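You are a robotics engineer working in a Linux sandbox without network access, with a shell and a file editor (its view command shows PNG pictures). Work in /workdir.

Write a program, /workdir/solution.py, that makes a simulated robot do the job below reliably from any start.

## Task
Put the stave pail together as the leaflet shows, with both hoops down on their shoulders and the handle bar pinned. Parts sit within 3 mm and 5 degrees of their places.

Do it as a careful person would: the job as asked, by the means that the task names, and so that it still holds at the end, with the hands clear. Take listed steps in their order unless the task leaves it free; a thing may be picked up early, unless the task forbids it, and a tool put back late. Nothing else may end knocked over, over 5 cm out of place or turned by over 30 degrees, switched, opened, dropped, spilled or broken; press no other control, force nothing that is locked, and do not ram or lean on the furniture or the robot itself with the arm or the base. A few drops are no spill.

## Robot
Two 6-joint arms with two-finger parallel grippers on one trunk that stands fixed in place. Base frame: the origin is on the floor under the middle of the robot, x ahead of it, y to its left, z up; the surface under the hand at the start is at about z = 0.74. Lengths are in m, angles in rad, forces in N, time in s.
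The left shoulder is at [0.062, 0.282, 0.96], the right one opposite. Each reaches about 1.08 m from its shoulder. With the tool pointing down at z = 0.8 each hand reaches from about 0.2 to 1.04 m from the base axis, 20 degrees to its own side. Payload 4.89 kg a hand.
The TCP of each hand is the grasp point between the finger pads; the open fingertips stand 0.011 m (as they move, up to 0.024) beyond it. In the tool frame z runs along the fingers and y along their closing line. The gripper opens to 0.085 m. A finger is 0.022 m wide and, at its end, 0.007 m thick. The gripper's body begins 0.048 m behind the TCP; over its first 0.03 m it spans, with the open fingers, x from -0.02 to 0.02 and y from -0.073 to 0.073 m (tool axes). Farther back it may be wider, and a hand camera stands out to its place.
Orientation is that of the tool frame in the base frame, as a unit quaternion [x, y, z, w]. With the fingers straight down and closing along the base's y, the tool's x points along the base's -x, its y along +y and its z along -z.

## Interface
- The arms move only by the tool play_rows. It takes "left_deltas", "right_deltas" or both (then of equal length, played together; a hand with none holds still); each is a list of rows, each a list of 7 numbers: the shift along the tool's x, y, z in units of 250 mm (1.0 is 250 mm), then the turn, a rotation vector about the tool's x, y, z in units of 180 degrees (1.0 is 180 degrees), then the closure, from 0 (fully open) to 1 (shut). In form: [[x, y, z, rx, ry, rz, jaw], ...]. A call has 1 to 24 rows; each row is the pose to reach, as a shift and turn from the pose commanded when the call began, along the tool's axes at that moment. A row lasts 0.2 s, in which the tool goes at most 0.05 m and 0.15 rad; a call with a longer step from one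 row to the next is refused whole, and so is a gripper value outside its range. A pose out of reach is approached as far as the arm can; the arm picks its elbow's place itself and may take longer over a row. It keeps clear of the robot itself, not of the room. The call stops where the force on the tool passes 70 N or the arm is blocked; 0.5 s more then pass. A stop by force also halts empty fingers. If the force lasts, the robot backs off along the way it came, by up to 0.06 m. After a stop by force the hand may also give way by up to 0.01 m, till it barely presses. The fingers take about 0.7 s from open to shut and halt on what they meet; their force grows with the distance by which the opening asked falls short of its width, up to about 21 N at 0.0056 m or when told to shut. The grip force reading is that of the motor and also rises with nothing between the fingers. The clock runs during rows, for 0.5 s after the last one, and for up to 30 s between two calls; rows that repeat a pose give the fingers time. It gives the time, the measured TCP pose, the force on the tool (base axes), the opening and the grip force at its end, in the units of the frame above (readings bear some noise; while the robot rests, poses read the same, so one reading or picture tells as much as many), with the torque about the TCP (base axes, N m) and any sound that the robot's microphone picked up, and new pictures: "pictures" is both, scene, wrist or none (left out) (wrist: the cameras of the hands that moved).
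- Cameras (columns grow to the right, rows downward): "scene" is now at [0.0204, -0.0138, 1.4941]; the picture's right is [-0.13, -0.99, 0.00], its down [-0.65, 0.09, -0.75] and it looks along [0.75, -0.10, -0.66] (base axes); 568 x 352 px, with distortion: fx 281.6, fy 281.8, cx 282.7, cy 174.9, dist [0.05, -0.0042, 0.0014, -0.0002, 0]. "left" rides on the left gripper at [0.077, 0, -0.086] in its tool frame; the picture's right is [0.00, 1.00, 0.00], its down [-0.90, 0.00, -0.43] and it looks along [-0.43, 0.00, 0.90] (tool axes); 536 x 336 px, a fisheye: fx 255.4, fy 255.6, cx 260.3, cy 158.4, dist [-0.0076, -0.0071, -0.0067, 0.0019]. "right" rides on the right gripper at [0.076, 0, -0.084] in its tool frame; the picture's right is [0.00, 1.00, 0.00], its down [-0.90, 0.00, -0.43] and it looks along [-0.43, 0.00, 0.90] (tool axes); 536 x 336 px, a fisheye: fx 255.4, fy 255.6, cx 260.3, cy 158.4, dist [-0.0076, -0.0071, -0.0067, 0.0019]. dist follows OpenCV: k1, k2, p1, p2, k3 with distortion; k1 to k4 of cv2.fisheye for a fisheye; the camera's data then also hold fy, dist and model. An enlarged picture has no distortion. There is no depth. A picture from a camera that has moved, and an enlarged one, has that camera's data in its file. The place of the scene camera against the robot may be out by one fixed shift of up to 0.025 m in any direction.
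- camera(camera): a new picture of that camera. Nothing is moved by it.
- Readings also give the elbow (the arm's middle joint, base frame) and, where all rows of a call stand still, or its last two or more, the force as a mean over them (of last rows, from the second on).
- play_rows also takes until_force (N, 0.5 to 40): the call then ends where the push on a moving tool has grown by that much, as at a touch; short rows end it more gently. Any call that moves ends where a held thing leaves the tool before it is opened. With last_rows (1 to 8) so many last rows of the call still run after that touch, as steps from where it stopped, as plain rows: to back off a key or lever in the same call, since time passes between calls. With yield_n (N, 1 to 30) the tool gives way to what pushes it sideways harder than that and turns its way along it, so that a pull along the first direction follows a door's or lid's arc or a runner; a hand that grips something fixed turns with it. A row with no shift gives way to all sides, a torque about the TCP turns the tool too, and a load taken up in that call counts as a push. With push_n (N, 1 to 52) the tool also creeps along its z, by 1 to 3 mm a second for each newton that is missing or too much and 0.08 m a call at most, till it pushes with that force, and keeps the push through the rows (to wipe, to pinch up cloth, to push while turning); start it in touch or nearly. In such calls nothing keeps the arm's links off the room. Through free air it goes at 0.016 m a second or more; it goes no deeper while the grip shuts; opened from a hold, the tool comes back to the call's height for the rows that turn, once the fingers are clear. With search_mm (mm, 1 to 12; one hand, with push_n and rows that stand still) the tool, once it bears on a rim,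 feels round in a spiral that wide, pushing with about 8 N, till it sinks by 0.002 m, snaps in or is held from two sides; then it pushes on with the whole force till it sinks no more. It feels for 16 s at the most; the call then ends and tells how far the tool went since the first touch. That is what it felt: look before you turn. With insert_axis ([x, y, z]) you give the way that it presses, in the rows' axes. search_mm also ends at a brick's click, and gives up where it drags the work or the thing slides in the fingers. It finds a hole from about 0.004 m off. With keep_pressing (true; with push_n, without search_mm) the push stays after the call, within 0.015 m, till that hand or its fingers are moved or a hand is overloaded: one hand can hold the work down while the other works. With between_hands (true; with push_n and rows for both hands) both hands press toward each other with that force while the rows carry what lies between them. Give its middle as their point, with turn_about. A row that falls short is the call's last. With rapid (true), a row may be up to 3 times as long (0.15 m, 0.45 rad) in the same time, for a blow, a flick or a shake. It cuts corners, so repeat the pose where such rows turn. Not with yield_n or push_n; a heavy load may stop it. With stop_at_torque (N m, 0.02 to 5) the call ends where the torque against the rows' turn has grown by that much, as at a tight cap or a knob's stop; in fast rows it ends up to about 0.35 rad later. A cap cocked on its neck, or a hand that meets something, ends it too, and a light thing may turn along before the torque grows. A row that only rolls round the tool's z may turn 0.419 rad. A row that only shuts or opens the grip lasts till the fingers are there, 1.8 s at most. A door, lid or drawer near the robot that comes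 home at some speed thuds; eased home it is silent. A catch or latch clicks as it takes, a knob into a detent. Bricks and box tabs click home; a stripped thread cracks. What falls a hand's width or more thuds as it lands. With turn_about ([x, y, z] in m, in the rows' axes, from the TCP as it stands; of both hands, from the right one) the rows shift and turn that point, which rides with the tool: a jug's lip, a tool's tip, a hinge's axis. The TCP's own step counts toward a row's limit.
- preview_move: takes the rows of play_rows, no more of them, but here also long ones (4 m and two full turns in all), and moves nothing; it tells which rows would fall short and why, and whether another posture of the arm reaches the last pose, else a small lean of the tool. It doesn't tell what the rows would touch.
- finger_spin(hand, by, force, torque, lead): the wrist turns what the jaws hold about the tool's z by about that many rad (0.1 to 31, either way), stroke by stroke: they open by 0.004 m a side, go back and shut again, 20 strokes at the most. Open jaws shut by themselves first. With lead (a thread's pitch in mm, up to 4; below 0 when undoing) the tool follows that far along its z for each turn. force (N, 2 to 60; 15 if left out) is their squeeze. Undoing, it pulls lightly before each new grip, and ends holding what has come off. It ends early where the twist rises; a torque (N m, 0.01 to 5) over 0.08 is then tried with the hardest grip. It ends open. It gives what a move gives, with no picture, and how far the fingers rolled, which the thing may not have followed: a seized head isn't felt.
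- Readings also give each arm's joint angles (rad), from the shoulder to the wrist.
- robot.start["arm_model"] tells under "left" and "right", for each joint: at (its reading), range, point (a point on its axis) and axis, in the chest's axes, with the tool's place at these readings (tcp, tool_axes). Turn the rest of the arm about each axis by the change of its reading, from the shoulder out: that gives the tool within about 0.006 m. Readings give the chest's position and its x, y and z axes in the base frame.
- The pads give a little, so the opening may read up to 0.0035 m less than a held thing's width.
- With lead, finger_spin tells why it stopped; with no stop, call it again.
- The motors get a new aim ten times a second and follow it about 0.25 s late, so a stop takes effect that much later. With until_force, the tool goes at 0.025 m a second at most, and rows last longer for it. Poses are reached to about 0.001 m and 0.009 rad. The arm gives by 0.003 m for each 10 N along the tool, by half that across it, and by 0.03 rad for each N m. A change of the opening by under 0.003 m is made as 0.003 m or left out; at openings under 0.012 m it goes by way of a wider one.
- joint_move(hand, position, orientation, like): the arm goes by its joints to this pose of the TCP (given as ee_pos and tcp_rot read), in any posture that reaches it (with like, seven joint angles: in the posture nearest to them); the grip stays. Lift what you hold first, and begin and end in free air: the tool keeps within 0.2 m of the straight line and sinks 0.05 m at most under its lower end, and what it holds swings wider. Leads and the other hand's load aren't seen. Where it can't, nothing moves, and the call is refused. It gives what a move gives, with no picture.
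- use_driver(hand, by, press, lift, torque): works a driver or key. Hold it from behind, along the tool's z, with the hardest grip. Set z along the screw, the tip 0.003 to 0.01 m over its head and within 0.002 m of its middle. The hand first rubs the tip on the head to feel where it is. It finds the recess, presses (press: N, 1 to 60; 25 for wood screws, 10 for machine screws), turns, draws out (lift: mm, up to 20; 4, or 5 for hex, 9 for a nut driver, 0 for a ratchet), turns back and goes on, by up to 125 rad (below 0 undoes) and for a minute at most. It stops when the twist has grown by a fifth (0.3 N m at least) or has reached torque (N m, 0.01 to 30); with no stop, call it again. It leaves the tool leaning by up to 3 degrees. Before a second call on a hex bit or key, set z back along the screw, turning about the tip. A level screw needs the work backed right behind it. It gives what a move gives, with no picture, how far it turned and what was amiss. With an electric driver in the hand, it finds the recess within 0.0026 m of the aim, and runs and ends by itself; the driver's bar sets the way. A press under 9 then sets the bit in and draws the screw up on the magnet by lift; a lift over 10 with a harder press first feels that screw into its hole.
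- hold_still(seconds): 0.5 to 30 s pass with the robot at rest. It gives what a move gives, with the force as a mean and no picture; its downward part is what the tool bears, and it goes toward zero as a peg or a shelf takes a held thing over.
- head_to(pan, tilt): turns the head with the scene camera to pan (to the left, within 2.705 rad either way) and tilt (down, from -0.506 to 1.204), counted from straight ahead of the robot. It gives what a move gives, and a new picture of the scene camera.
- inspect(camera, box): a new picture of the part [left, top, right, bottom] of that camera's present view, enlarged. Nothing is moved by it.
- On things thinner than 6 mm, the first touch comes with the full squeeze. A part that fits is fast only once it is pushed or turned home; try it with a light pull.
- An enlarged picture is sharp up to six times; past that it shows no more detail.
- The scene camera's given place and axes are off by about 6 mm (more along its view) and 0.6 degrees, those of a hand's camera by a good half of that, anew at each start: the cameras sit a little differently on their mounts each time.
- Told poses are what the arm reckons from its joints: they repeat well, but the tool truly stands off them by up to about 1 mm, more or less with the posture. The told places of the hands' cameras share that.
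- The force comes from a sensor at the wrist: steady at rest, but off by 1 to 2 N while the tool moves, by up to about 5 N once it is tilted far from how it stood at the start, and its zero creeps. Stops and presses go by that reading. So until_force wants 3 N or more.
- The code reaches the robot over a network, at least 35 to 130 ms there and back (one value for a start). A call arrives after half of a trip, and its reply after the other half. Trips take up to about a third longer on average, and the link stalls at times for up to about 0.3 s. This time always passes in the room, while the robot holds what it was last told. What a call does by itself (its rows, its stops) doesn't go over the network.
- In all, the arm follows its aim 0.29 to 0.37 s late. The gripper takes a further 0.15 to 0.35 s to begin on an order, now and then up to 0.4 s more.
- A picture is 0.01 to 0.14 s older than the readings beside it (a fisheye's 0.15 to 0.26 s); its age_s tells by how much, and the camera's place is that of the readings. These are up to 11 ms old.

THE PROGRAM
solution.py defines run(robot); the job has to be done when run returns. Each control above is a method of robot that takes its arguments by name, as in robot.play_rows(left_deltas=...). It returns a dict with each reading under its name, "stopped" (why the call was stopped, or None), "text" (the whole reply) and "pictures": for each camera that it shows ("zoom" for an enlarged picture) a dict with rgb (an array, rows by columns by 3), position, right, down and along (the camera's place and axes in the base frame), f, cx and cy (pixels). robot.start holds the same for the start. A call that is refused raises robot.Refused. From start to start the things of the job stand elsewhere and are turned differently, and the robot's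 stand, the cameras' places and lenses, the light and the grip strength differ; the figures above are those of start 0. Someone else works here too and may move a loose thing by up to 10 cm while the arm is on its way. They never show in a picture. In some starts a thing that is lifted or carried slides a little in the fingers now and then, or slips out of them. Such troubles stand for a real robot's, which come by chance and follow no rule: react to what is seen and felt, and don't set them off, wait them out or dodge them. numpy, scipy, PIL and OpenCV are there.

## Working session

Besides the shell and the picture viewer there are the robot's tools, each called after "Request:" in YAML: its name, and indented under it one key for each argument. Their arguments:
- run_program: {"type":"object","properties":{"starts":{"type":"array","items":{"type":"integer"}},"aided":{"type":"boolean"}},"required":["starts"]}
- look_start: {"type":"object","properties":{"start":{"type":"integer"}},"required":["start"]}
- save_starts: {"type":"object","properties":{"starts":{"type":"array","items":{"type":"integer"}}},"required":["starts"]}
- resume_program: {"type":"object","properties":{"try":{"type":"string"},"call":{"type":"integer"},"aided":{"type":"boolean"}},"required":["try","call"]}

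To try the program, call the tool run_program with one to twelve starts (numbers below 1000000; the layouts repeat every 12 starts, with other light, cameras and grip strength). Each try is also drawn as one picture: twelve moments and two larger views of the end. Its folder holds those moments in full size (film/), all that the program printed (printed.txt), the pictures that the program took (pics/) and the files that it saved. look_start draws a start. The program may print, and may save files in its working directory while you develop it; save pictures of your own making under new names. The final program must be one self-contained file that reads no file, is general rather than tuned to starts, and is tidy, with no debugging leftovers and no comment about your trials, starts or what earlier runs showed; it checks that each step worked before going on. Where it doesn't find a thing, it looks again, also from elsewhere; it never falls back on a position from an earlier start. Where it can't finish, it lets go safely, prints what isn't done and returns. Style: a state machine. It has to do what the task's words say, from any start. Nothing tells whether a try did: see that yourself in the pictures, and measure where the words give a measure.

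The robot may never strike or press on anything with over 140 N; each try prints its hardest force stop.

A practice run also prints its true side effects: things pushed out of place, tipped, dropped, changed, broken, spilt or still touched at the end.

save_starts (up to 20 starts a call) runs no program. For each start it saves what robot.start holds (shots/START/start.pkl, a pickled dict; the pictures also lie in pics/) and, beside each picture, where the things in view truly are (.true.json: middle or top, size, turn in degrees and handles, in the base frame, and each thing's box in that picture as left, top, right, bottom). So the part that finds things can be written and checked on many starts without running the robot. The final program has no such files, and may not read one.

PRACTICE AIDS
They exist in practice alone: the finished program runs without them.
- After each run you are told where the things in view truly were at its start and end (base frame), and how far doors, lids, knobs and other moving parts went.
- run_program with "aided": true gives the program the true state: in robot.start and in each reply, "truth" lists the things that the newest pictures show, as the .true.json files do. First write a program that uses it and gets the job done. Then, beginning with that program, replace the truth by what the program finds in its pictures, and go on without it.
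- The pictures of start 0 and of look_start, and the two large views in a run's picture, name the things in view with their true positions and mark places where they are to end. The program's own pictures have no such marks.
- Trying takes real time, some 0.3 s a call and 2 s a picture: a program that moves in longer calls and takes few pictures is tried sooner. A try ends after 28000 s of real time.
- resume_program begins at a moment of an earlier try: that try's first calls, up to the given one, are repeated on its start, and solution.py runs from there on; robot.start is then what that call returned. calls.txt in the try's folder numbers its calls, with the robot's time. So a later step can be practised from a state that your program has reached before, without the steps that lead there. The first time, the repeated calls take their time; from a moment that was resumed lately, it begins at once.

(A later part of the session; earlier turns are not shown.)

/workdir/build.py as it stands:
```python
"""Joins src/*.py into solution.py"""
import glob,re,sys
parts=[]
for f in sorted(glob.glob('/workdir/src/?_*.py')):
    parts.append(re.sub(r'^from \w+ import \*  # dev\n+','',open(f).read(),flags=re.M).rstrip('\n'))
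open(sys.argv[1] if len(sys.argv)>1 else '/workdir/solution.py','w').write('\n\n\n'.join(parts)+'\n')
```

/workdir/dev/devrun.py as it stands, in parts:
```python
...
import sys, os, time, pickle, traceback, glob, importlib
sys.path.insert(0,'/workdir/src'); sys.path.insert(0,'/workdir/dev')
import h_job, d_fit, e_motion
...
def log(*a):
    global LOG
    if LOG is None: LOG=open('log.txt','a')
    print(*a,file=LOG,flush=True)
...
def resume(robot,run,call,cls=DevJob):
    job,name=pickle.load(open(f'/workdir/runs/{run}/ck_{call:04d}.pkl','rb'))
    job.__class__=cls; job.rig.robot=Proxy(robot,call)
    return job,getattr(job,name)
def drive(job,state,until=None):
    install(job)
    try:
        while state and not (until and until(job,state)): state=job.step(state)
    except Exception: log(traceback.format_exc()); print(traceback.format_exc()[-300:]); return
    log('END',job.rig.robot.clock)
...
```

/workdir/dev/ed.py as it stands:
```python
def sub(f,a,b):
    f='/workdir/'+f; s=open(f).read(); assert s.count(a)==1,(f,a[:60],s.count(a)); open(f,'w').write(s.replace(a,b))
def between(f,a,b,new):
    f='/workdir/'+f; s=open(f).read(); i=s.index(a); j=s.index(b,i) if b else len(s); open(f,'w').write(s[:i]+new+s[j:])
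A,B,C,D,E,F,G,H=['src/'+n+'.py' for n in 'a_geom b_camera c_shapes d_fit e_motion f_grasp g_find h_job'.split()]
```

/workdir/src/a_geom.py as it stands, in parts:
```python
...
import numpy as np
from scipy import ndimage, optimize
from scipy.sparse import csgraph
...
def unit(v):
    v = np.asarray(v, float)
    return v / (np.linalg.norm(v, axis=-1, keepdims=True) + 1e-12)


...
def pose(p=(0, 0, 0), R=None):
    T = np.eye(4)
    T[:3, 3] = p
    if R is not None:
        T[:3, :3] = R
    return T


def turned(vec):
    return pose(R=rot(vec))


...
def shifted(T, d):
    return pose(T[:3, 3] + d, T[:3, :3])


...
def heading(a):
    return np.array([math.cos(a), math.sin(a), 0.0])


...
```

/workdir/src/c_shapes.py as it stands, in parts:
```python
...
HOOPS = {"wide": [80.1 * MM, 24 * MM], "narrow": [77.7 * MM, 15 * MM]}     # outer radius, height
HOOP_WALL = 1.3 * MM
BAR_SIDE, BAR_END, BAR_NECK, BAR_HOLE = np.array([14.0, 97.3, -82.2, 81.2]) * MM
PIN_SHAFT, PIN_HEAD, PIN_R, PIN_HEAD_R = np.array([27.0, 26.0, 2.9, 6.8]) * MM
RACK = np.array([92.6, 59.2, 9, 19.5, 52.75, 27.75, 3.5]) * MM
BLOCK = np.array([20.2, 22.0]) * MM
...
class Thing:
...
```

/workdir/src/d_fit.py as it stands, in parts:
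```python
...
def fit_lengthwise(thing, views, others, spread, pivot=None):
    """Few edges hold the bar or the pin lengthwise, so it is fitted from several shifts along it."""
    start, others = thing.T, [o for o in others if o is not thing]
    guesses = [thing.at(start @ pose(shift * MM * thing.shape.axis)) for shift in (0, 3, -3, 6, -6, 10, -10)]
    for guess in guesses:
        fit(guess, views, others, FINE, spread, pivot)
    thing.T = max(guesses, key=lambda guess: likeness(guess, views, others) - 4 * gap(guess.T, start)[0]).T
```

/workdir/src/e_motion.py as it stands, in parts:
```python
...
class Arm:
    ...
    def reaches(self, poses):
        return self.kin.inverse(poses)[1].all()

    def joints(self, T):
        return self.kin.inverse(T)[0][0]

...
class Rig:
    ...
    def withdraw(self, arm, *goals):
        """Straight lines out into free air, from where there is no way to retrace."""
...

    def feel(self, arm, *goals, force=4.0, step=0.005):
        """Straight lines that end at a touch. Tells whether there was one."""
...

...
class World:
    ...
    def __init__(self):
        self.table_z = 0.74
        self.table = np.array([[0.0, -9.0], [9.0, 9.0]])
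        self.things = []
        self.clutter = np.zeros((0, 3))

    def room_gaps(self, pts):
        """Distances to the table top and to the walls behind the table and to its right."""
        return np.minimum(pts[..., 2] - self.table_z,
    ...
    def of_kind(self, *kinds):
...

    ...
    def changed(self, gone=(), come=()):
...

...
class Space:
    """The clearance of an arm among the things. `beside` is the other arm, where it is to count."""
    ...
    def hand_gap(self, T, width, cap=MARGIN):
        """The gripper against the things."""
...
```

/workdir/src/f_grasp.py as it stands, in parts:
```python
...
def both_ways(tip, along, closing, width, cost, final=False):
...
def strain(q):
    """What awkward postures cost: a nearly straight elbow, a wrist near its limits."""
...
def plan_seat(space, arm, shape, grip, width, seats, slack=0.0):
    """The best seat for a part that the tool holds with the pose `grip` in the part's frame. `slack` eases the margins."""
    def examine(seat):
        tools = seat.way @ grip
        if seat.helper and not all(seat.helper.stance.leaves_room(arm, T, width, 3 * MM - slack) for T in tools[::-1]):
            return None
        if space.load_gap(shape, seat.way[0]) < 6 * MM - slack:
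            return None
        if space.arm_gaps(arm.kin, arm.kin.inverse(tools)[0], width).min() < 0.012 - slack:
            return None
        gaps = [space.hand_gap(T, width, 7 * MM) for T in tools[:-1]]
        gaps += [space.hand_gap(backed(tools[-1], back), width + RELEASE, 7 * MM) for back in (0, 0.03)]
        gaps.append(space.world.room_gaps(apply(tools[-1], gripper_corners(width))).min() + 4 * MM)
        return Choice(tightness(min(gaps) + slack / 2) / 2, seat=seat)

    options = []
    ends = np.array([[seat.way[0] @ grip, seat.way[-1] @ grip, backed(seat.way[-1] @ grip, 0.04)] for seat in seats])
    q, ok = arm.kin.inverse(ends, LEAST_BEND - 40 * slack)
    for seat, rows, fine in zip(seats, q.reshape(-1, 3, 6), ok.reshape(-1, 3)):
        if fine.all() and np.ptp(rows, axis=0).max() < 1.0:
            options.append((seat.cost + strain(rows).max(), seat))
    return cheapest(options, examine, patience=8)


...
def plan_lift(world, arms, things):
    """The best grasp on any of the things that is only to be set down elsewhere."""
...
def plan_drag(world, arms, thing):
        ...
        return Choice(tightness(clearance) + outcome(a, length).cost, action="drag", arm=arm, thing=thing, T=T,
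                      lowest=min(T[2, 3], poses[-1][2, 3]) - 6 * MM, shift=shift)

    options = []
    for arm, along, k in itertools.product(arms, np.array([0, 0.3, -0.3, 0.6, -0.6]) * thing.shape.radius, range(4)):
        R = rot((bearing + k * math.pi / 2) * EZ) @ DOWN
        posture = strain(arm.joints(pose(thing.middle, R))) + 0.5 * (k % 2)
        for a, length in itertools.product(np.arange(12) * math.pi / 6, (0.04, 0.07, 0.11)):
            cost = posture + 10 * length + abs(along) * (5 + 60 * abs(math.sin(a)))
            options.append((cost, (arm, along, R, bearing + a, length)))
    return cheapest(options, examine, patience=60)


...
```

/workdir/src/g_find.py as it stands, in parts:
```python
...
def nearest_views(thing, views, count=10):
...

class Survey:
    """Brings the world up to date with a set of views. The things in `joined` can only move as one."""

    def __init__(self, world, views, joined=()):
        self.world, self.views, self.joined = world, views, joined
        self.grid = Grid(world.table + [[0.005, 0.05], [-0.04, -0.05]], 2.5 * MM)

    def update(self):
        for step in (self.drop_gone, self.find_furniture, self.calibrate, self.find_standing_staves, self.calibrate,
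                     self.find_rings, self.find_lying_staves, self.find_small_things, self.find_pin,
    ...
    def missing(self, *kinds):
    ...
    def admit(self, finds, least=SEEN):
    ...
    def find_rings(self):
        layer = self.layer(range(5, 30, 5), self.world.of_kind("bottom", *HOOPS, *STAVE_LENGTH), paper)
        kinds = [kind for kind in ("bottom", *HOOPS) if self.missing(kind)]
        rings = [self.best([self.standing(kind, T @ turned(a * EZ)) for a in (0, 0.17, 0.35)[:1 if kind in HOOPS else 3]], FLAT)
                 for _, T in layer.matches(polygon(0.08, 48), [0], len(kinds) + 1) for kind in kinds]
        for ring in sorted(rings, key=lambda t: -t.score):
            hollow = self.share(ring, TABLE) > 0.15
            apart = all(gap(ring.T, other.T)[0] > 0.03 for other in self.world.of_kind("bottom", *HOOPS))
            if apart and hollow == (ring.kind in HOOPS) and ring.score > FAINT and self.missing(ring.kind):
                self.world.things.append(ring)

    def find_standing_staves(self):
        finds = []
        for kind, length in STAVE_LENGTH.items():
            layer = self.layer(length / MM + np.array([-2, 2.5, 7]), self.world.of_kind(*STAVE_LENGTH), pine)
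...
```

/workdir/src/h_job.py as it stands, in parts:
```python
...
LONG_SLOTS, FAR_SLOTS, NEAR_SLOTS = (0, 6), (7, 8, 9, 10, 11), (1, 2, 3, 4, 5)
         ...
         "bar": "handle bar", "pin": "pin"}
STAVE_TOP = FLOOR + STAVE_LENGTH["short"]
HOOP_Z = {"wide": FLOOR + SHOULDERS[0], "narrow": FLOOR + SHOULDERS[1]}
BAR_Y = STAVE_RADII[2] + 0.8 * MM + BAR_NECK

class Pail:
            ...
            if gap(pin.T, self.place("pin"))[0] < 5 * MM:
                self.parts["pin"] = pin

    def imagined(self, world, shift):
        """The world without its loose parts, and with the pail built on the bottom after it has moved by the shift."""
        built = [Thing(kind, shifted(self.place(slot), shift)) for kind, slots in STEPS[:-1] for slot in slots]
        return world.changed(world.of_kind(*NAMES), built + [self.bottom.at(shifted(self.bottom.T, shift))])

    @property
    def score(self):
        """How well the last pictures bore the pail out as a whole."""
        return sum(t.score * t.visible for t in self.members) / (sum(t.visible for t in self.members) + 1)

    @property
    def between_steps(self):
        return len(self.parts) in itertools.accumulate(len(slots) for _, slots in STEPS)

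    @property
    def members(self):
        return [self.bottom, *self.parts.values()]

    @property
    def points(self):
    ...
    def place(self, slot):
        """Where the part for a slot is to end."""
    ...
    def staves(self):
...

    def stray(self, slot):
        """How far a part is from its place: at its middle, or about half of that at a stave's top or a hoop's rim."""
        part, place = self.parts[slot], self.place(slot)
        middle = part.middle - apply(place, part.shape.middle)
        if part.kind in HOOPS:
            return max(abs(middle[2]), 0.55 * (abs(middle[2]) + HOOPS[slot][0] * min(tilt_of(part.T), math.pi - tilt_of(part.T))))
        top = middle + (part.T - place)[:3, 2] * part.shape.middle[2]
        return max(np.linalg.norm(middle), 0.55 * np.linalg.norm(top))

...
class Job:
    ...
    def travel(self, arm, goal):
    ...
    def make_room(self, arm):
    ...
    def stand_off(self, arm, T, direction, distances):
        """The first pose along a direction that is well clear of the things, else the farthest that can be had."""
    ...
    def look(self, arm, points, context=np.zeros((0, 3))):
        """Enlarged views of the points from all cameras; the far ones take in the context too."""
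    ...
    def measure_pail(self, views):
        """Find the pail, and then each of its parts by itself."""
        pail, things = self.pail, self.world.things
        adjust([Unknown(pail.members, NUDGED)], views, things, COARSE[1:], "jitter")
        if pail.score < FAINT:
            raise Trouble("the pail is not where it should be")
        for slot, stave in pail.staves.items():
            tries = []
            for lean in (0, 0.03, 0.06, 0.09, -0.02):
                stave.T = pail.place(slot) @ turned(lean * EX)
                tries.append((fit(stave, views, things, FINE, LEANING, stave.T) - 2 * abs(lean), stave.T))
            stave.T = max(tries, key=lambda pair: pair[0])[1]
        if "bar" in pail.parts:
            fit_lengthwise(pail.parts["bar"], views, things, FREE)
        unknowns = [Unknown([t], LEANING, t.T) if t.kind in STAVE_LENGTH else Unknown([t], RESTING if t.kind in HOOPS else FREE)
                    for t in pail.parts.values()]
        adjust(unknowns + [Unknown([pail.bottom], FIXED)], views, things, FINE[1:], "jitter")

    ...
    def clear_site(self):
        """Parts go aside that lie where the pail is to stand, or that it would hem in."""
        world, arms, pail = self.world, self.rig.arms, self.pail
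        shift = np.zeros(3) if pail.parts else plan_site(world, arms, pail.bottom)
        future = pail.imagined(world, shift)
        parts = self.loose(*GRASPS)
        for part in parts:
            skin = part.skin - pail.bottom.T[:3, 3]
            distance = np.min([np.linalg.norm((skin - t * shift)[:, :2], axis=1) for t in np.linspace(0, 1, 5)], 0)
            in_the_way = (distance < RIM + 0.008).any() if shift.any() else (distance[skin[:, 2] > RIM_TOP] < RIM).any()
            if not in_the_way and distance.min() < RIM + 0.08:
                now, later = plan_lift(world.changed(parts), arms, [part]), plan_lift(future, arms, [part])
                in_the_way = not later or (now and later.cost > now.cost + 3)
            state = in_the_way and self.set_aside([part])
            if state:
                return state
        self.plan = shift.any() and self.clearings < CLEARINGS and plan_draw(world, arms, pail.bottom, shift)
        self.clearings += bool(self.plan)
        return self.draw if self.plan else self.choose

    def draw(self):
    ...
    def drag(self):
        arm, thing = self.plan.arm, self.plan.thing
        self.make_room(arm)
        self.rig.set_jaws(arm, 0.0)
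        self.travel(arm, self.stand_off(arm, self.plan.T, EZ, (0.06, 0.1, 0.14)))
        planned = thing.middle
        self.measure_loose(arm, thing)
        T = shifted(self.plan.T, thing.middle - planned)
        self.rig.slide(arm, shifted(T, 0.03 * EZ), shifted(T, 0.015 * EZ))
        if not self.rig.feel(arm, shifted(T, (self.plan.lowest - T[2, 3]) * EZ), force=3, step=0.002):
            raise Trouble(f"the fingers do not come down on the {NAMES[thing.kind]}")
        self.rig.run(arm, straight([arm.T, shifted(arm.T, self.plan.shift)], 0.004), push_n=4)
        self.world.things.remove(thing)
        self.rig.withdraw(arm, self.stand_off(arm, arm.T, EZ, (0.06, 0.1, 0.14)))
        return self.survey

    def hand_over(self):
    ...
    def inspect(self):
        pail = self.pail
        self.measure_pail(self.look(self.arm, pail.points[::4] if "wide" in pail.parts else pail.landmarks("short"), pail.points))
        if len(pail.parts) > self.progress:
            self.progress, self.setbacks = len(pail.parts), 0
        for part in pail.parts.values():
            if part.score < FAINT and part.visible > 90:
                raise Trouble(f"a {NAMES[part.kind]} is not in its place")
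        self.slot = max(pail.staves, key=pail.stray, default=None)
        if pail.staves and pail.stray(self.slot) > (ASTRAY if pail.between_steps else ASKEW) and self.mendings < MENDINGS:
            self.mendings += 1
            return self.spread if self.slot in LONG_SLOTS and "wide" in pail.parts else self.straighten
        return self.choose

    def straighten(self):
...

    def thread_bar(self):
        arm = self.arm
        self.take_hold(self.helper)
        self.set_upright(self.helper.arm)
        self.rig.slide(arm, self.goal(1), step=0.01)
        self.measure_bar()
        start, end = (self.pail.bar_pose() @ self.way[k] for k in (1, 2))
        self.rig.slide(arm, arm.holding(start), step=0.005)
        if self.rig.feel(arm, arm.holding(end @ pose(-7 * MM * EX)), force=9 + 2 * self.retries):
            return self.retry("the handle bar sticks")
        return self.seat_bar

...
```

View /workdir/runs/033_start47/film.png

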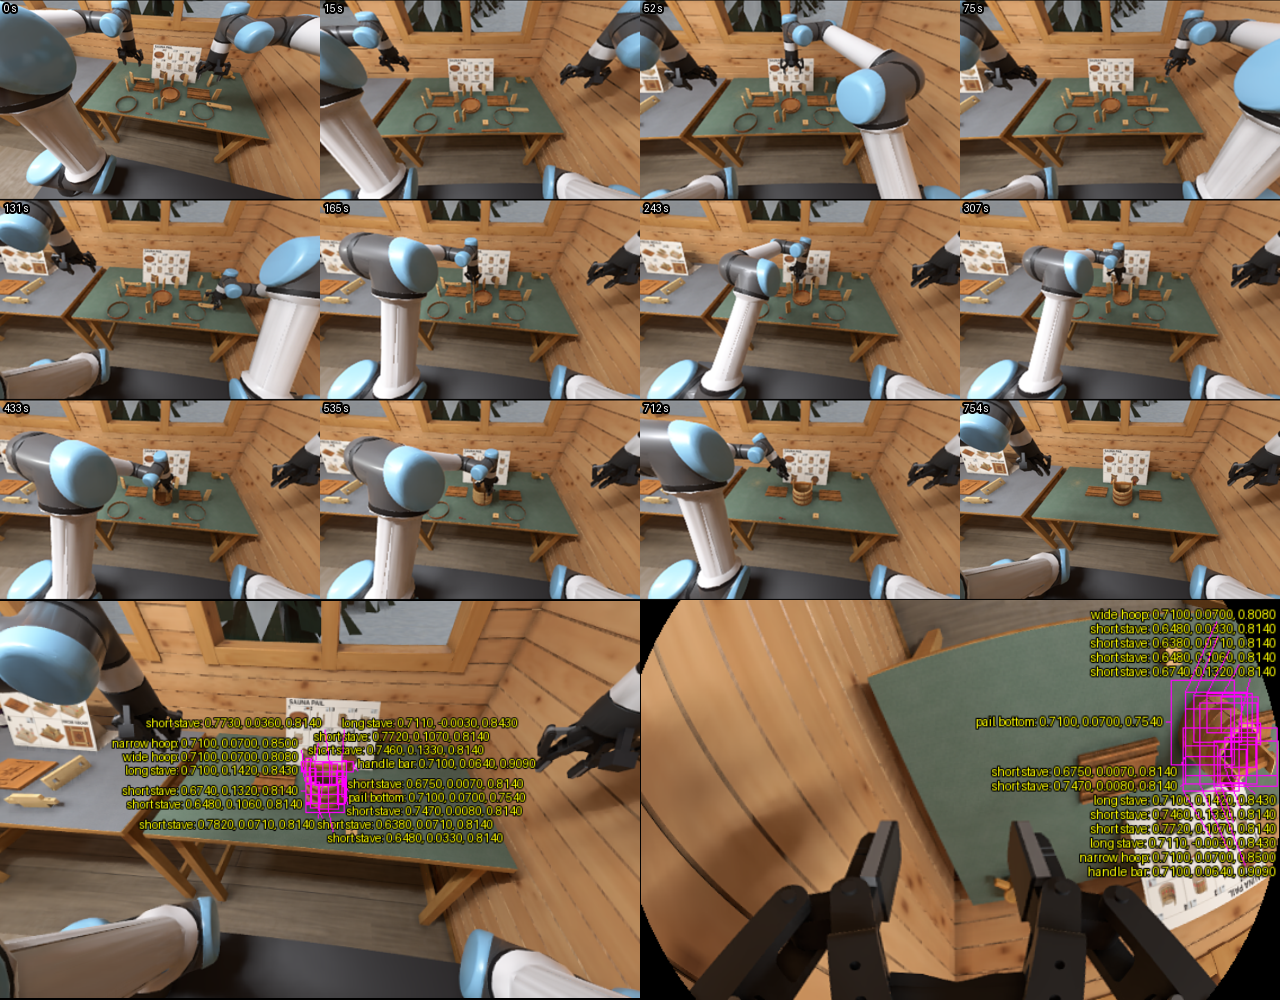

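```bash
cd /workdir; cat > /tmp/e.py <<'E'
import sys; sys.path.insert(0,'/workdir/dev')
from ed import *
sub(E,'''        self.clutter = np.zeros((0, 3))

''','''        self.clutter = np.zeros((0, 3))
        self.drags = []

''')
sub(F,'''    options = []
    for arm, along, k in itertools.product(arms, np''','''    futile = [unit(shift) for middle, shift in world.drags if np.linalg.norm(middle - thing.middle) < 8 * MM]
    options = []
    for arm, along, k in itertools.product(arms, np''')
sub(F,'''            cost = posture + 10 * length + abs(along) * (5 + 60 * abs(math.sin(a)))
''','''            cost = posture + 10 * length + abs(along) * (5 + 60 * abs(math.sin(a)))
            cost += sum(4 * max(tried @ heading(bearing + a), 0) ** 4 for tried in futile)
''')
sub(H,'''        self.world.things.remove(thing)
        self.rig.withdraw(arm, self.stand_off(arm, arm.T, EZ, (0.06, 0.1, 0.14)))
''','''        self.world.things.remove(thing)
        self.world.drags.append((thing.middle, self.plan.shift))
        self.rig.withdraw(arm, self.stand_off(arm, arm.T, EZ, (0.06, 0.1, 0.14)))
''')
between(H,'    def imagined','    @property\n    def score','''    def imagined(self, world, shift, last):
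        """The world without its loose parts, and with the pail moved by the shift and built up to the last kind."""
        steps = STEPS[:1 + max(k for k, (kind, _) in enumerate(STEPS) if kind == last)]
        built = [Thing(kind, shifted(self.place(slot), shift)) for kind, slots in steps for slot in slots if slot != "pin"]
        return world.changed(world.of_kind(*NAMES), built + [self.bottom.at(shifted(self.bottom.T, shift))])

''')
sub(H,'''        future = pail.imagined(world, shift)
''','')
sub(H,'''                now, later = plan_lift(world.changed(parts), arms, [part]), plan_lift(future, arms, [part])
''','''                now = plan_lift(world.changed(parts), arms, [part])
                later = plan_lift(pail.imagined(world, shift, part.kind), arms, [part])
''')
sub(H,'''        return self.draw if self.plan else self.choose
''','''        return self.draw if self.plan else self.inspect if pail.between_steps else self.choose
''')
sub(H,'''STAVE_TOP = FLOOR + STAVE_LENGTH["short"]
HOOP_Z = {"wide": FLOOR + SHOULDERS[0], "narrow": FLOOR + SHOULDERS[1]}
''','')
sub(C,'''HOOP_WALL = 1.3 * MM
''','''HOOP_WALL = 1.3 * MM
HOOP_Z = {"wide": FLOOR + SHOULDERS[0], "narrow": FLOOR + SHOULDERS[1]}
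STAVE_TOP = FLOOR + STAVE_LENGTH["short"]
''')
sub(G,'''class Survey:
''','''def hoop_on(bottom, kind, views, others):
    """The best fit of a hoop that has caught at any height on the staves."""
    guesses = [Thing(kind, shifted(bottom.T, z * EZ)) for z in np.arange(HOOP_Z[kind], STAVE_TOP + 7 * MM, 7 * MM)]
    return max(guesses, key=lambda guess: fit(guess, views, others, COARSE, (0.002, 0.002, 0.01, 0.1, 0.1, 1e-6)))


class Survey:
''')
sub(G,'''            if apart and hollow == (ring.kind in HOOPS) and ring.score > FAINT and self.missing(ring.kind):
                self.world.things.append(ring)
''','''            if apart and hollow == (ring.kind in HOOPS) and ring.score > FAINT and self.missing(ring.kind):
                self.world.things.append(ring)
        for kind in HOOPS if len(self.joined) > FACETS else []:
            if self.missing(kind):
                self.admit([hoop_on(self.joined[0], kind, nearest_views(self.joined[0], self.views), self.world.things)])
''')
sub(H,'''        if "bar" in pail.parts:
            fit_lengthwise(pail.parts["bar"], views, things, FREE)
''','''        for hoop in pail.hoops.values():
            hoop.T = pail.place(hoop.kind)
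            if fit(hoop, views, things, FINE, RESTING) < SURE:
                caught = hoop_on(pail.bottom, hoop.kind, views, [t for t in things if t is not hoop])
                hoop.T = caught.T if caught.score > hoop.score + 0.1 else hoop.T
        if "bar" in pail.parts:
            fit_lengthwise(pail.parts["bar"], views, things, FREE)
''')
sub(H,'''    def stray(self, slot):
''','''    @property
    def hoops(self):
        return {slot: part for slot, part in self.parts.items() if part.kind in HOOPS}

    def stray(self, slot):
''')
sub(H,'''            return self.spread if self.slot in LONG_SLOTS and "wide" in pail.parts else self.straighten
        return self.choose
''','''            return self.spread if self.slot in LONG_SLOTS and pail.hoops else self.straighten
        self.slot = max(pail.hoops, key=pail.stray, default=None)
        if pail.hoops and pail.stray(self.slot) > ASKEW and self.mendings < MENDINGS:
            self.mendings += 1
            return self.press_hoop
        return self.choose
''')
sub(H,'''    def thread_bar(self):
''','''    def press_hoop(self):
        """Press the high side of a hoop down with one fingertip; the other finger passes inside the pail."""
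        pail, width = self.pail, 44 * MM
        radius, height = HOOPS[self.slot]
        normal = pail.parts[self.slot].T[:3, 2]
        slot = min(FAR_SLOTS + NEAR_SLOTS, key=lambda slot: pail.place(slot)[:3, 1] @ normal * np.sign(normal[2]))
        tip = np.array([0, radius - HOOP_WALL - APOTHEM - 0.8 * MM - width / 2, HOOP_Z[self.slot] + height - FLOOR])
        options = list(itertools.product(self.rig.arms, both_ways(tip, -EZ, EY, width, 0.0)))
        arm, press = min(options, key=lambda pair: strain(pair[0].joints(pail.place(slot) @ pair[1].T)))
        above = (STAVE_TOP + 0.03 - FLOOR - tip[2]) * EZ
        self.arm, arm.opening = arm, width
        self.make_room(arm)
        self.travel(arm, shifted(pail.place(slot) @ press.T, above))
        self.measure_pail(self.look(arm, pail.points[::4], pail.points))
        T = pail.place(slot) @ press.T
        self.rig.feel(arm, shifted(T, above), T, force=8)
        self.rig.withdraw(arm, self.stand_off(arm, shifted(T, above), EZ, (0, 0.04, 0.08)))
        return self.inspect

    def thread_bar(self):
''')
E
python /tmp/e.py; grep -n "imagined" -r dev/*.py | head; grep '^\[' runs/033_start47/log.txt | tail -24 | cut -c1-80; ls runs/033_start47/ck_* | tail -20 | xargs -n1 basename | tr '\n' ' '
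```

```text
dev/t21.py:3:fut=j.pail.imagined(j.world,np.zeros(3))
dev/t35.py:7:    # imagined staves in the empty slots
[375] t=543 cpu=66 choose 
[375] t=543 cpu=68 pick left wide [0.548 0.393 0.752] final=True cost=0.8 along=
[387] t=560 cpu=69 carry 
[392] t=568 cpu=69 lay_hoop 
[399] t=578 cpu=70 inspect 
[402] t=578 cpu=71 choose 
[402] t=578 cpu=74 pick left narrow [ 0.592 -0.191  0.748] final=True cost=0.7 a
[414] t=595 cpu=75 carry 
[419] t=602 cpu=76 lay_hoop 
[426] t=611 cpu=76 inspect 
[429] t=611 cpu=78 choose 
[429] t=611 cpu=78 pick right bar [ 0.473 -0.113  0.748] final=False cost=5.0 al
[441] t=630 cpu=79 hand_over 
[456] t=657 cpu=81 carry 
[462] t=669 cpu=82 thread_bar 
[477] t=694 cpu=84 seat_bar 
[486] t=705 cpu=84 inspect 
[489] t=705 cpu=85 choose 
[489] t=705 cpu=86 pick left pin [0.491 0.196 0.747] final=True cost=1.4 along=[
[502] t=727 cpu=87 carry 
[508] t=736 cpu=88 set_pin slot pin
[519] t=747 cpu=89 inspect 
[522] t=747 cpu=90 choose 
[522] t=747 cpu=90 finish 
ck_0372.pkl ck_0375.pkl ck_0387.pkl ck_0392.pkl ck_0399.pkl ck_0402.pkl ck_0414.pkl ck_0419.pkl ck_0426.pkl ck_0429.pkl ck_0441.pkl ck_0456.pkl ck_0462.pkl ck_0477.pkl ck_0486.pkl ck_0489.pkl ck_0502.pkl ck_0508.pkl ck_0519.pkl ck_0522.pkl 
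```

```bash
cd /workdir; cat > /tmp/e.py <<'E'
import sys; sys.path.insert(0,'/workdir/dev')
from ed import *
between(H,'    def press_hoop','    def thread_bar','''    def press_hoop(self):
        """Press the high side of a hoop down with one fingertip; the other finger passes inside the pail."""
        pail, width = self.pail, 44 * MM
        radius, height = HOOPS[self.slot]
        normal = pail.parts[self.slot].T[:3, 2] * np.sign(pail.parts[self.slot].T[2, 2])
        tip = [0, radius - HOOP_WALL - APOTHEM - 0.8 * MM - width / 2, HOOP_Z[self.slot] + height - FLOOR]
        above = (STAVE_LENGTH["short"] + 0.03 - tip[2]) * EZ
        space = Space(self.world, [t for t in pail.members if t.kind != "long"])
        options = []
        for arm, slot, press in itertools.product(self.rig.arms, FAR_SLOTS + NEAR_SLOTS, both_ways(tip, -EZ, EY, width, 0)):
            T = pail.place(slot) @ press.T
            if arm.reaches([T, shifted(T, above)]) and space.hand_gap(T, width) > 5 * MM:
                options.append((strain(arm.joints(T)) + 100 * pail.place(slot)[:3, 1] @ normal, arm, slot, press))
        if not options:
            return self.choose
        _, arm, slot, press = min(options, key=lambda option: option[0])
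        self.arm, arm.opening = arm, width
        self.make_room(arm)
        self.travel(arm, shifted(pail.place(slot) @ press.T, above))
        self.measure_pail(self.look(arm, pail.points[::4], pail.points))
        T = pail.place(slot) @ press.T
        self.rig.feel(arm, shifted(T, above), T, force=8)
        self.rig.withdraw(arm, self.stand_off(arm, shifted(T, above), EZ, (0, 0.04, 0.08)))
        return self.inspect

''')
E
python /tmp/e.py; cat > solution.py <<'E'
import sys; sys.path.insert(0,'/workdir/dev')
from devrun import *
def run(robot):
    job,state=resume(robot,'033_start47',392); job.world.drags=[]
    job.way=np.array([pose(0.0033*EX)@w for w in job.way])
    def until(job,state):
        if state.__name__=='inspect' or state.__name__=='choose': log('truth',[(t['name'],t['centre'],t['tilt']) for t in job.rig.robot.truth if 'hoop' in t['name']])
        return state.__name__=='choose'
    drive(job,state,until)
E
```

```text
(no output)
```

Request:
resume_program:
  try: "033_start47"
  call: 392
  aided: true

```text
start 47: the program ran to its end; ended at 578 s after 10 calls; force stops 0; side effects: none; picture: runs/034_start47/film.png
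truly, at the start (base frame, m): pail bottom middle [0.71, 0.07, 0.754], turned -90.0 degrees; short stave middle [0.901, -0.254, 0.8], turned -168.0 degrees; short stave middle [0.865, -0.047, 0.8], turned -125.0 degrees; short stave middle [0.734, -0.288, 0.8], turned 96.0 degrees; long stave middle [0.658, -0.31, 0.753], turned -180.0 degrees; short stave middle [0.569, 0.112, 0.8], turned 161.0 degrees; short stave middle [0.861, 0.135, 0.8], turned 148.0 degrees; short stave middle [0.767, 0.193, 0.8], turned -67.0 degrees; short stave middle [0.839, 0.07, 0.8], turned 163.0 degrees; short stave middle [0.81, 0.433, 0.8], turned -118.0 degrees; long stave middle [0.872, 0.378, 0.746], turned 5.0 degrees; short stave middle [0.559, 0.162, 0.8], turned 132.0 degrees; short stave middle [0.708, 0.44, 0.8], turned -137.0 degrees; wide hoop middle [0.548, 0.393, 0.752], turned -49.0 degrees; narrow hoop middle [0.592, -0.19, 0.747], turned -90.0 degrees; handle bar middle [0.474, -0.112, 0.747], turned 91.0 degrees
truly, at the end (base frame, m): pail bottom middle [0.71, 0.07, 0.754], turned -90.0 degrees; short stave middle [0.674, 0.132, 0.814], turned -150.0 degrees; short stave middle [0.647, 0.105, 0.814], turned -120.0 degrees; short stave middle [0.638, 0.07, 0.814], turned -90.0 degrees; long stave middle [0.709, 0.142, 0.843], turned 179.0 degrees; short stave middle [0.746, 0.132, 0.814], turned 149.0 degrees; short stave middle [0.772, 0.106, 0.814], turned 119.0 degrees; short stave middle [0.675, 0.007, 0.814], turned -29.0 degrees; short stave middle [0.746, 0.008, 0.814], turned 31.0 degrees; short stave middle [0.648, 0.033, 0.814], turned -58.0 degrees; long stave middle [0.71, -0.002, 0.843], turned 0.0 degrees; short stave middle [0.772, 0.034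, 0.814], turned 60.0 degrees; short stave middle [0.782, 0.07, 0.814], turned 90.0 degrees; wide hoop middle [0.709, 0.07, 0.808], turned -153.0 degrees; narrow hoop middle [0.592, -0.19, 0.747], turned -90.0 degrees; handle bar middle [0.474, -0.112, 0.747], turned 91.0 degrees
```

```bash
cd /workdir; cut -c1-260 runs/034*/log.txt
```

```text
[392] t=0 cpu=0 lay_hoop 
   adj 396 3 views bottom [ 0.   0.1 -0.   0.   0.  -0.2] s=0.70 v=185
   adj 396 3 views wide [ 0.3  0.1 -0.7 -1.4  1.2  0.4] s=0.73 v=309 | bottom [ 0.3 -0.1 -0.   0.  -0.  -0.6] s=0.70 v=185
truth [('wide hoop', [0.709, 0.07, 0.808], 0), ('narrow hoop', [0.592, -0.19, 0.747], 0)]
[399] t=578 cpu=1 inspect 
   adj 402 3 views bottom [-0.3  0.1 -0.  -0.  -0.   8.5] s=0.70 v=197
   adj 402 3 views long [-0.3 -0.1 -0.   1.4 -2.4 -4.4] s=0.72 v=230 | long [-0.  -0.1 -0.  -1.3  2.2 -5. ] s=0.73 v=202 | short [ 0.1 -0.2 -0.  -0.9  2.2 -2.2] s=0.62 v=78
   stray {0: 0.4, 6: 0.5, 11: 0.8, 7: 0.6, 10: 1.2, 9: 0.4, 8: 1.8, 1: 0.5, 5: 0.9, 2: 0.6, 3: 0.8, 4: 0.4, 'wide': 0.7} min score (0.49, 137, '5') {'wide': 0.72}
   truth [('pail', [0.71, 0.07, 0.754], 0), ('long', [0.709, 0.142, 0.843], 0), ('long', [0.71, -0.002, 0.843], 0), ('wide', [0.709, 0.07, 0.808], 0)]
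truth [('wide hoop', [0.709, 0.07, 0.808], 0), ('narrow hoop', [0.592, -0.19, 0.747], 0)]
END 578.0
```

```bash
cd /workdir; cat > solution.py <<'E'
import sys; sys.path.insert(0,'/workdir/dev')
from devrun import *
def run(robot):
    job,state=resume(robot,'033_start47',392); job.world.drags=[]
    job.way=np.array([pose(0.0042*EY)@w for w in job.way])
    n=[0]
    def until(job,state):
        if state.__name__=='inspect' or state.__name__=='choose': log('truth',[(t['name'],t['centre'],t['tilt']) for t in job.rig.robot.truth if 'hoop' in t['name']])
        return state.__name__=='choose'
    drive(job,state,until)
    job.slot='wide'; job.pail.parts['wide'].T=job.pail.parts['wide'].T@turned(0.02*EY)
    drive(job,job.press_hoop,until)
E
```

```text
(no output)
```

Request:
resume_program:
  try: "033_start47"
  call: 392
  aided: true

```text
start 47: the program ran to its end; ended at 597 s after 20 calls; force stops 0; side effects: none; picture: runs/035_start47/film.png
truly, at the start (base frame, m): pail bottom middle [0.71, 0.07, 0.754], turned -90.0 degrees; short stave middle [0.901, -0.254, 0.8], turned -168.0 degrees; short stave middle [0.865, -0.047, 0.8], turned -125.0 degrees; short stave middle [0.734, -0.288, 0.8], turned 96.0 degrees; long stave middle [0.658, -0.31, 0.753], turned -180.0 degrees; short stave middle [0.569, 0.112, 0.8], turned 161.0 degrees; short stave middle [0.861, 0.135, 0.8], turned 148.0 degrees; short stave middle [0.767, 0.193, 0.8], turned -67.0 degrees; short stave middle [0.839, 0.07, 0.8], turned 163.0 degrees; short stave middle [0.81, 0.433, 0.8], turned -118.0 degrees; long stave middle [0.872, 0.378, 0.746], turned 5.0 degrees; short stave middle [0.559, 0.162, 0.8], turned 132.0 degrees; short stave middle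 [0.708, 0.44, 0.8], turned -137.0 degrees; wide hoop middle [0.548, 0.393, 0.752], turned -49.0 degrees; narrow hoop middle [0.592, -0.19, 0.747], turned -90.0 degrees; handle bar middle [0.474, -0.112, 0.747], turned 91.0 degrees
truly, at the end (base frame, m): pail bottom middle [0.71, 0.07, 0.754], turned -90.0 degrees; short stave middle [0.674, 0.132, 0.814], turned -150.0 degrees; short stave middle [0.648, 0.106, 0.814], turned -120.0 degrees; short stave middle [0.638, 0.071, 0.814], turned -89.0 degrees; long stave middle [0.71, 0.141, 0.843], turned 180.0 degrees; short stave middle [0.745, 0.132, 0.814], turned 150.0 degrees; short stave middle [0.772, 0.106, 0.814], turned 121.0 degrees; short stave middle [0.674, 0.007, 0.814], turned -30.0 degrees; short stave middle [0.747, 0.009, 0.814], turned 30.0 degrees; short stave middle [0.647, 0.034, 0.814], turned -61.0 degrees; long stave middle [0.711, -0.002, 0.843], turned 0.0 degrees; short stave middle [0.773, 0.035, 0.814], turned 62.0 degrees; short stave middle [0.782, 0.071, 0.814], turned 91.0 degrees; wide hoop middle [0.709, 0.069, 0.808], turned -154.0 degrees; narrow hoop middle [0.592, -0.19, 0.747], turned -90.0 degrees; handle bar middle [0.474, -0.112, 0.747], turned 91.0 degrees
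```

```bash
cd /workdir; cut -c1-260 runs/035*/log.txt
```

```text
[392] t=0 cpu=0 lay_hoop 
   adj 396 3 views bottom [ 0.1  0.1 -0.   0.   0.  -0.5] s=0.71 v=183
   adj 396 3 views wide [ 0.2  0.2 -0.8 -1.9  1.3  0.2] s=0.74 v=312 | bottom [ 0.3 -0.1 -0.   0.   0.  -0.4] s=0.69 v=182
truth [('wide hoop', [0.709, 0.069, 0.808], 0), ('narrow hoop', [0.592, -0.19, 0.747], 0)]
[399] t=578 cpu=0 inspect 
   adj 402 3 views bottom [ 0.  -0.1 -0.   0.  -0.  -2.1] s=0.70 v=199
   adj 402 3 views long [-0.1 -0.  -0.1  1.  -1.5  0.4] s=0.70 v=199 | long [ 0.  -0.1 -0.  -0.7  1.3 -4.8] s=0.78 v=200 | short [-0.2  0.  -0.   2.  -0.4  3.3] s=0.50 v=75
   stray {0: 0.9, 6: 0.7, 11: 1.1, 7: 1.4, 10: 0.9, 9: 0.5, 8: 0.7, 1: 0.9, 5: 1.3, 2: 0.8, 3: 1.4, 4: 1.1, 'wide': 0.5} min score (0.43, 63, '8') {'wide': 0.65}
   truth [('pail', [0.71, 0.07, 0.754], 0), ('long', [0.71, 0.141, 0.843], 0), ('long', [0.711, -0.002, 0.843], 0), ('wide', [0.709, 0.069, 0.808], 0)]
truth [('wide hoop', [0.709, 0.069, 0.808], 0), ('narrow hoop', [0.592, -0.19, 0.747], 0)]
END 577.9
[402] t=578 cpu=2 press_hoop 
   adj 407 3 views bottom [-1.7  0.7  0.  -0.   0.   1. ] s=0.65 v=199
   adj 407 3 views long [ 0.1 -0.1 -0.1 -2.1  1.1 -1.1] s=0.67 v=157 | long [-0.2 -0.1 -0.   0.2  1.1 -0.2] s=0.79 v=164 | short [-0.2 -0.  -0.  -3.3 -0.4 -3.4] s=0.48 v=71
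truth [('wide hoop', [0.709, 0.069, 0.808], 0), ('narrow hoop', [0.592, -0.19, 0.747], 0)]
[409] t=596 cpu=3 inspect 
   adj 412 3 views bottom [ 0.3 -0.3 -0.  -0.   0.   0.2] s=0.67 v=196
   adj 412 3 views long [-0.  -0.2 -0.  -1.5  0.9 -0.7] s=0.63 v=166 | long [-0.1 -0.1 -0.  -0.  -0.  -0.9] s=0.80 v=164 | short [-0.2 -0.  -0.  -1.7  0.  -3.3] s=0.48 v=72
   stray {0: 0.6, 6: 0.6, 11: 0.8, 7: 1.1, 10: 0.8, 9: 0.8, 8: 1.2, 1: 0.9, 5: 0.1, 2: 0.5, 3: 0.2, 4: 1.3, 'wide': 0.6} min score (0.34, 59, '7') {'wide': 0.75}
   truth [('pail', [0.71, 0.07, 0.754], 0), ('long', [0.71, 0.141, 0.843], 0), ('long', [0.711, -0.002, 0.843], 0), ('wide', [0.709, 0.069, 0.808], 0)]
truth [('wide hoop', [0.709, 0.069, 0.808], 0), ('narrow hoop', [0.592, -0.19, 0.747], 0)]
END 596.4
```

```bash
cd /workdir; sed -i 's/from scipy import ndimage, optimize/from scipy import ndimage/' src/a_geom.py; grep -n "optimize" src/*.py dev/devrun.py dev/common.py dev/dry.py; python build.py; python -c "import solution" && wc solution.py; python -m pyflakes solution.py 2>&1 | head; awk 'length>130' solution.py | wc -l; awk 'length>120' solution.py | wc -l
```

```text
  2827  16507 133350 solution.py
python3.13: No module named pyflakes
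11
50
```

Request:
run_program:
  starts: [51,53,56,58]

```text
start 51: the program ran to its end; ended at 809 s after 578 calls; force stops 0; side effects: none; picture: runs/036_start51/film.png
truly, at the start (base frame, m): pail bottom middle [0.76, 0.07, 0.754], turned -90.0 degrees; short stave middle [0.918, -0.286, 0.8], turned -170.0 degrees; short stave middle [0.94, 0.015, 0.8], turned 110.0 degrees; short stave middle [0.685, -0.059, 0.8], turned 45.0 degrees; long stave middle [0.963, -0.162, 0.746], turned -153.0 degrees; short stave middle [0.763, -0.06, 0.8], turned -18.0 degrees; short stave middle [0.718, 0.221, 0.8], turned 169.0 degrees; short stave middle [0.855, 0.201, 0.8], turned -127.0 degrees; short stave middle [0.651, 0.279, 0.8], turned 66.0 degrees; short stave middle [0.804, 0.503, 0.747], turned 178.0 degrees; long stave middle [0.795, 0.121, 0.776], turned 86.0 degrees; short stave middle [0.571, 0.025, 0.8], turned 158.0 degrees; short stave middle [0.92, 0.17, 0.8], turned -84.0 degrees; wide hoop middle [0.644, 0.425, 0.752], turned -92.0 degrees; narrow hoop middle [0.655, -0.21, 0.747], turned -99.0 degrees; handle bar middle [0.638, 0.133, 0.747], turned 87.0 degrees
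truly, at the end (base frame, m): pail bottom middle [0.76, 0.07, 0.754], turned -90.0 degrees; short stave middle [0.723, 0.132, 0.814], turned -150.0 degrees; short stave middle [0.689, 0.07, 0.814], turned -90.0 degrees; short stave middle [0.797, 0.008, 0.814], turned 30.0 degrees; long stave middle [0.76, 0.142, 0.843], turned -180.0 degrees; short stave middle [0.832, 0.071, 0.814], turned 90.0 degrees; short stave middle [0.823, 0.035, 0.814], turned 60.0 degrees; short stave middle [0.822, 0.106, 0.814], turned 120.0 degrees; short stave middle [0.724, 0.007, 0.814], turned -30.0 degrees; short stave middle [0.697, 0.034, 0.814], turned -61.0 degrees; long stave middle [0.761, -0.002, 0.843], turned 0.0 degrees; short stave middle [0.796, 0.132, 0.814], turned 151.0 degrees; short stave middle [0.697, 0.106, 0.814], turned -120.0 degrees; wide hoop middle [0.76, 0.07, 0.808], turned -139.0 degrees; narrow hoop middle [0.76, 0.07, 0.849], turned -69.0 degrees; handle bar middle [0.76, 0.065, 0.909], turned -89.0 degrees
The pail is together.

start 53: the program ran to its end; ended at 731 s after 532 calls; force stops 0; side effects: none; picture: runs/036_start53/film.png
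truly, at the start (base frame, m): pail bottom middle [0.707, 0.025, 0.754], turned -5.0 degrees; short stave middle [0.741, -0.097, 0.8], turned 3.0 degrees; short stave middle [0.602, -0.382, 0.8], turned 178.0 degrees; short stave middle [0.837, -0.163, 0.8], turned -108.0 degrees; long stave middle [0.58, -0.095, 0.747], turned 55.0 degrees; short stave middle [0.722, -0.154, 0.809], turned 115.0 degrees; short stave middle [0.848, -0.256, 0.8], turned -167.0 degrees; short stave middle [0.563, -0.017, 0.8], turned -124.0 degrees; short stave middle [0.803, 0.201, 0.8], turned -26.0 degrees; short stave middle [0.917, 0.31, 0.8], turned -141.0 degrees; long stave middle [0.582, 0.274, 0.748], turned 153.0 degrees; short stave middle [0.805, 0.28, 0.8], turned 162.0 degrees; short stave middle [0.623, 0.444, 0.8], turned 77.0 degrees; wide hoop middle [0.477, 0.329, 0.752], turned -81.0 degrees; narrow hoop middle [0.512, -0.233, 0.747], turned -86.0 degrees; handle bar middle [0.485, 0.06, 0.747], turned -90.0 degrees
truly, at the end (base frame, m): pail bottom middle [0.707, 0.025, 0.754], turned -5.0 degrees; short stave middle [0.737, -0.04, 0.814], turned 25.0 degrees; short stave middle [0.675, 0.09, 0.814], turned -155.0 degrees; short stave middle [0.642, -0.005, 0.814], turned -65.0 degrees; long stave middle [0.701, -0.048, 0.843], turned -5.0 degrees; short stave middle [0.772, 0.056, 0.814], turned 116.0 degrees; short stave middle [0.647, 0.066, 0.814], turned -125.0 degrees; short stave middle [0.666, -0.034, 0.814], turned -35.0 degrees; short stave middle [0.778, 0.018, 0.814], turned 86.0 degrees; short stave middle [0.635, 0.031, 0.814], turned -95.0 degrees; long stave middle [0.713, 0.097, 0.843], turned 175.0 degrees; short stave middle [0.748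, 0.084, 0.814], turned 145.0 degrees; short stave middle [0.766, -0.016, 0.814], turned 55.0 degrees; wide hoop middle [0.707, 0.024, 0.808], turned -146.0 degrees; narrow hoop middle [0.707, 0.024, 0.85], turned -91.0 degrees; handle bar middle [0.706, 0.019, 0.909], turned -95.0 degrees
Once more: the short stave has shifted in the hand
The pail is together.

start 56: the program ran to its end; ended at 980 s after 685 calls; force stops 0; side effects: none; picture: runs/036_start56/film.png
truly, at the start (base frame, m): pail bottom middle [0.674, 0.075, 0.754], turned -87.0 degrees; short stave middle [0.78, -0.002, 0.748], turned 5.0 degrees; short stave middle [0.85, 0.005, 0.8], turned -142.0 degrees; short stave middle [0.768, -0.117, 0.809], turned 27.0 degrees; long stave middle [0.89, -0.144, 0.829], turned 15.0 degrees; short stave middle [0.927, -0.23, 0.8], turned -105.0 degrees; short stave middle [0.652, -0.084, 0.8], turned -107.0 degrees; short stave middle [0.87, 0.18, 0.8], turned -74.0 degrees; short stave middle [0.814, 0.092, 0.8], turned -11.0 degrees; short stave middle [0.887, 0.309, 0.8], turned -83.0 degrees; long stave middle [0.775, 0.509, 0.746], turned 114.0 degrees; short stave middle [0.844, 0.462, 0.8], turned 49.0 degrees; short stave middle [0.636, 0.23, 0.8], turned 150.0 degrees; wide hoop middle [0.59, 0.41, 0.752], turned -145.0 degrees; narrow hoop middle [0.586, -0.306, 0.747], turned -30.0 degrees; handle bar middle [0.538, 0.171, 0.747], turned 84.0 degrees
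truly, at the end (base frame, m): pail bottom middle [0.674, 0.075, 0.754], turned -87.0 degrees; short stave middle [0.609, 0.107, 0.814], turned -117.0 degrees; short stave middle [0.634, 0.135, 0.814], turned -147.0 degrees; short stave middle [0.712, 0.014, 0.814], turned 32.0 degrees; long stave middle [0.677, 0.003, 0.843], turned 2.0 degrees; short stave middle [0.613, 0.036, 0.814], turned -57.0 degrees; short stave middle [0.641, 0.011, 0.814], turned -28.0 degrees; short stave middle [0.602, 0.071, 0.814], turned -87.0 degrees; short stave middle [0.734, 0.114, 0.814], turned 123.0 degrees; short stave middle [0.746, 0.078, 0.814], turned 93.0 degrees; long stave middle [0.67, 0.147, 0.843], turned -177.0 degrees; short stave middle [0.738, 0.042, 0.814], turned 63.0 degrees; short stave middle [0.706, 0.139, 0.814], turned 153.0 degrees; wide hoop middle [0.674, 0.075, 0.808], turned 156.0 degrees; narrow hoop middle [0.674, 0.075, 0.849], turned 31.0 degrees; handle bar middle [0.674, 0.069, 0.909], turned -87.0 degrees
carry: stopped in row 4 (left hand): the held thing left the tool; the commanded pose is now the measured one
Once more: the short stave has shifted in the hand
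Once more: the short stave has shifted in the hand
pick: the narrow hoop is not seen in the hand
The pail is together.

start 58: the program ran to its end; ended at 744 s after 508 calls; force stops 0; side effects: none; picture: runs/036_start58/film.png
truly, at the start (base frame, m): pail bottom middle [0.689, 0.017, 0.754], turned -92.0 degrees; short stave middle [0.515, -0.171, 0.8], turned 173.0 degrees; short stave middle [0.846, -0.074, 0.8], turned 134.0 degrees; short stave middle [0.626, -0.144, 0.8], turned -139.0 degrees; long stave middle [0.891, -0.195, 0.755], turned -139.0 degrees; short stave middle [0.878, -0.003, 0.8], turned -44.0 degrees; short stave middle [0.831, -0.351, 0.8], turned -1.0 degrees; short stave middle [0.908, 0.351, 0.8], turned 24.0 degrees; short stave middle [0.858, 0.421, 0.8], turned 76.0 degrees; short stave middle [0.883, 0.294, 0.8], turned -20.0 degrees; long stave middle [0.874, 0.073, 0.829], turned 54.0 degrees; short stave middle [0.875, 0.186, 0.8], turned -102.0 degrees; short stave middle [0.813, 0.122, 0.8], turned 8.0 degrees; wide hoop middle [0.579, 0.304, 0.752], turned -4.0 degrees; narrow hoop middle [0.578, -0.296, 0.747], turned 176.0 degrees; handle bar middle [0.527, 0.04, 0.747], turned -112.0 degrees
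truly, at the end (base frame, m): pail bottom middle [0.689, 0.017, 0.754], turned -92.0 degrees; short stave middle [0.728, 0.077, 0.814], turned 148.0 degrees; short stave middle [0.655, 0.08, 0.814], turned -152.0 degrees; short stave middle [0.753, 0.051, 0.814], turned 118.0 degrees; long stave middle [0.692, 0.089, 0.843], turned 178.0 degrees; short stave middle [0.626, -0.016, 0.814], turned -63.0 degrees; short stave middle [0.724, -0.046, 0.814], turned 27.0 degrees; short stave middle [0.751, -0.021, 0.814], turned 59.0 degrees; short stave middle [0.628, 0.055, 0.814], turned -123.0 degrees; short stave middle [0.65, -0.044, 0.814], turned -33.0 degrees; long stave middle [0.687, -0.056, 0.843], turned -2.0 degrees; short stave middle [0.617, 0.02, 0.814], turned -92.0 degrees; short stave middle [0.761, 0.015, 0.814], turned 89.0 degrees; wide hoop middle [0.689, 0.017, 0.808], turned -81.0 degrees; narrow hoop middle [0.689, 0.016, 0.85], turned -97.0 degrees; handle bar middle [0.689, 0.011, 0.91], turned -92.0 degrees
Once more: the short stave has shifted in the hand
The pail is together.
```

```bash
cd /workdir; cp solution.py dev/built_036.py; ls runs/036_start56 runs/036_start56/film; ls runs/036_start56/pics | tail -8; ls runs/036_start56/pics | wc -l; cat runs/036_start56/printed.txt; tail -5 runs/036_start56/calls.txt; df -h /workdir | tail -1
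```

```text
runs/036_start56:
calls.txt
film
film.png
pics
printed.txt
solution.py

runs/036_start56/film:
00_0s.png
01_27s.png
02_63s.png
03_114s.png
04_163s.png
05_240s.png
06_337s.png
07_469s.png
08_637s.png
09_744s.png
10_843s.png
11_980s.png
725_zoom.json
725_zoom.png
728_zoom.json
728_zoom.png
729_zoom.json
729_zoom.png
730_zoom.json
730_zoom.png
700
carry: stopped in row 4 (left hand): the held thing left the tool; the commanded pose is now the measured one
Once more: the short stave has shifted in the hand
Once more: the short stave has shifted in the hand
pick: the narrow hoop is not seen in the hand
The pail is together.
681 974.4 s play_rows
682 974.4 s inspect
683 974.5 s inspect
684 974.5 s inspect
685 980.2 s play_rows
/dev/vda        252G   12G   70G  15% /
```

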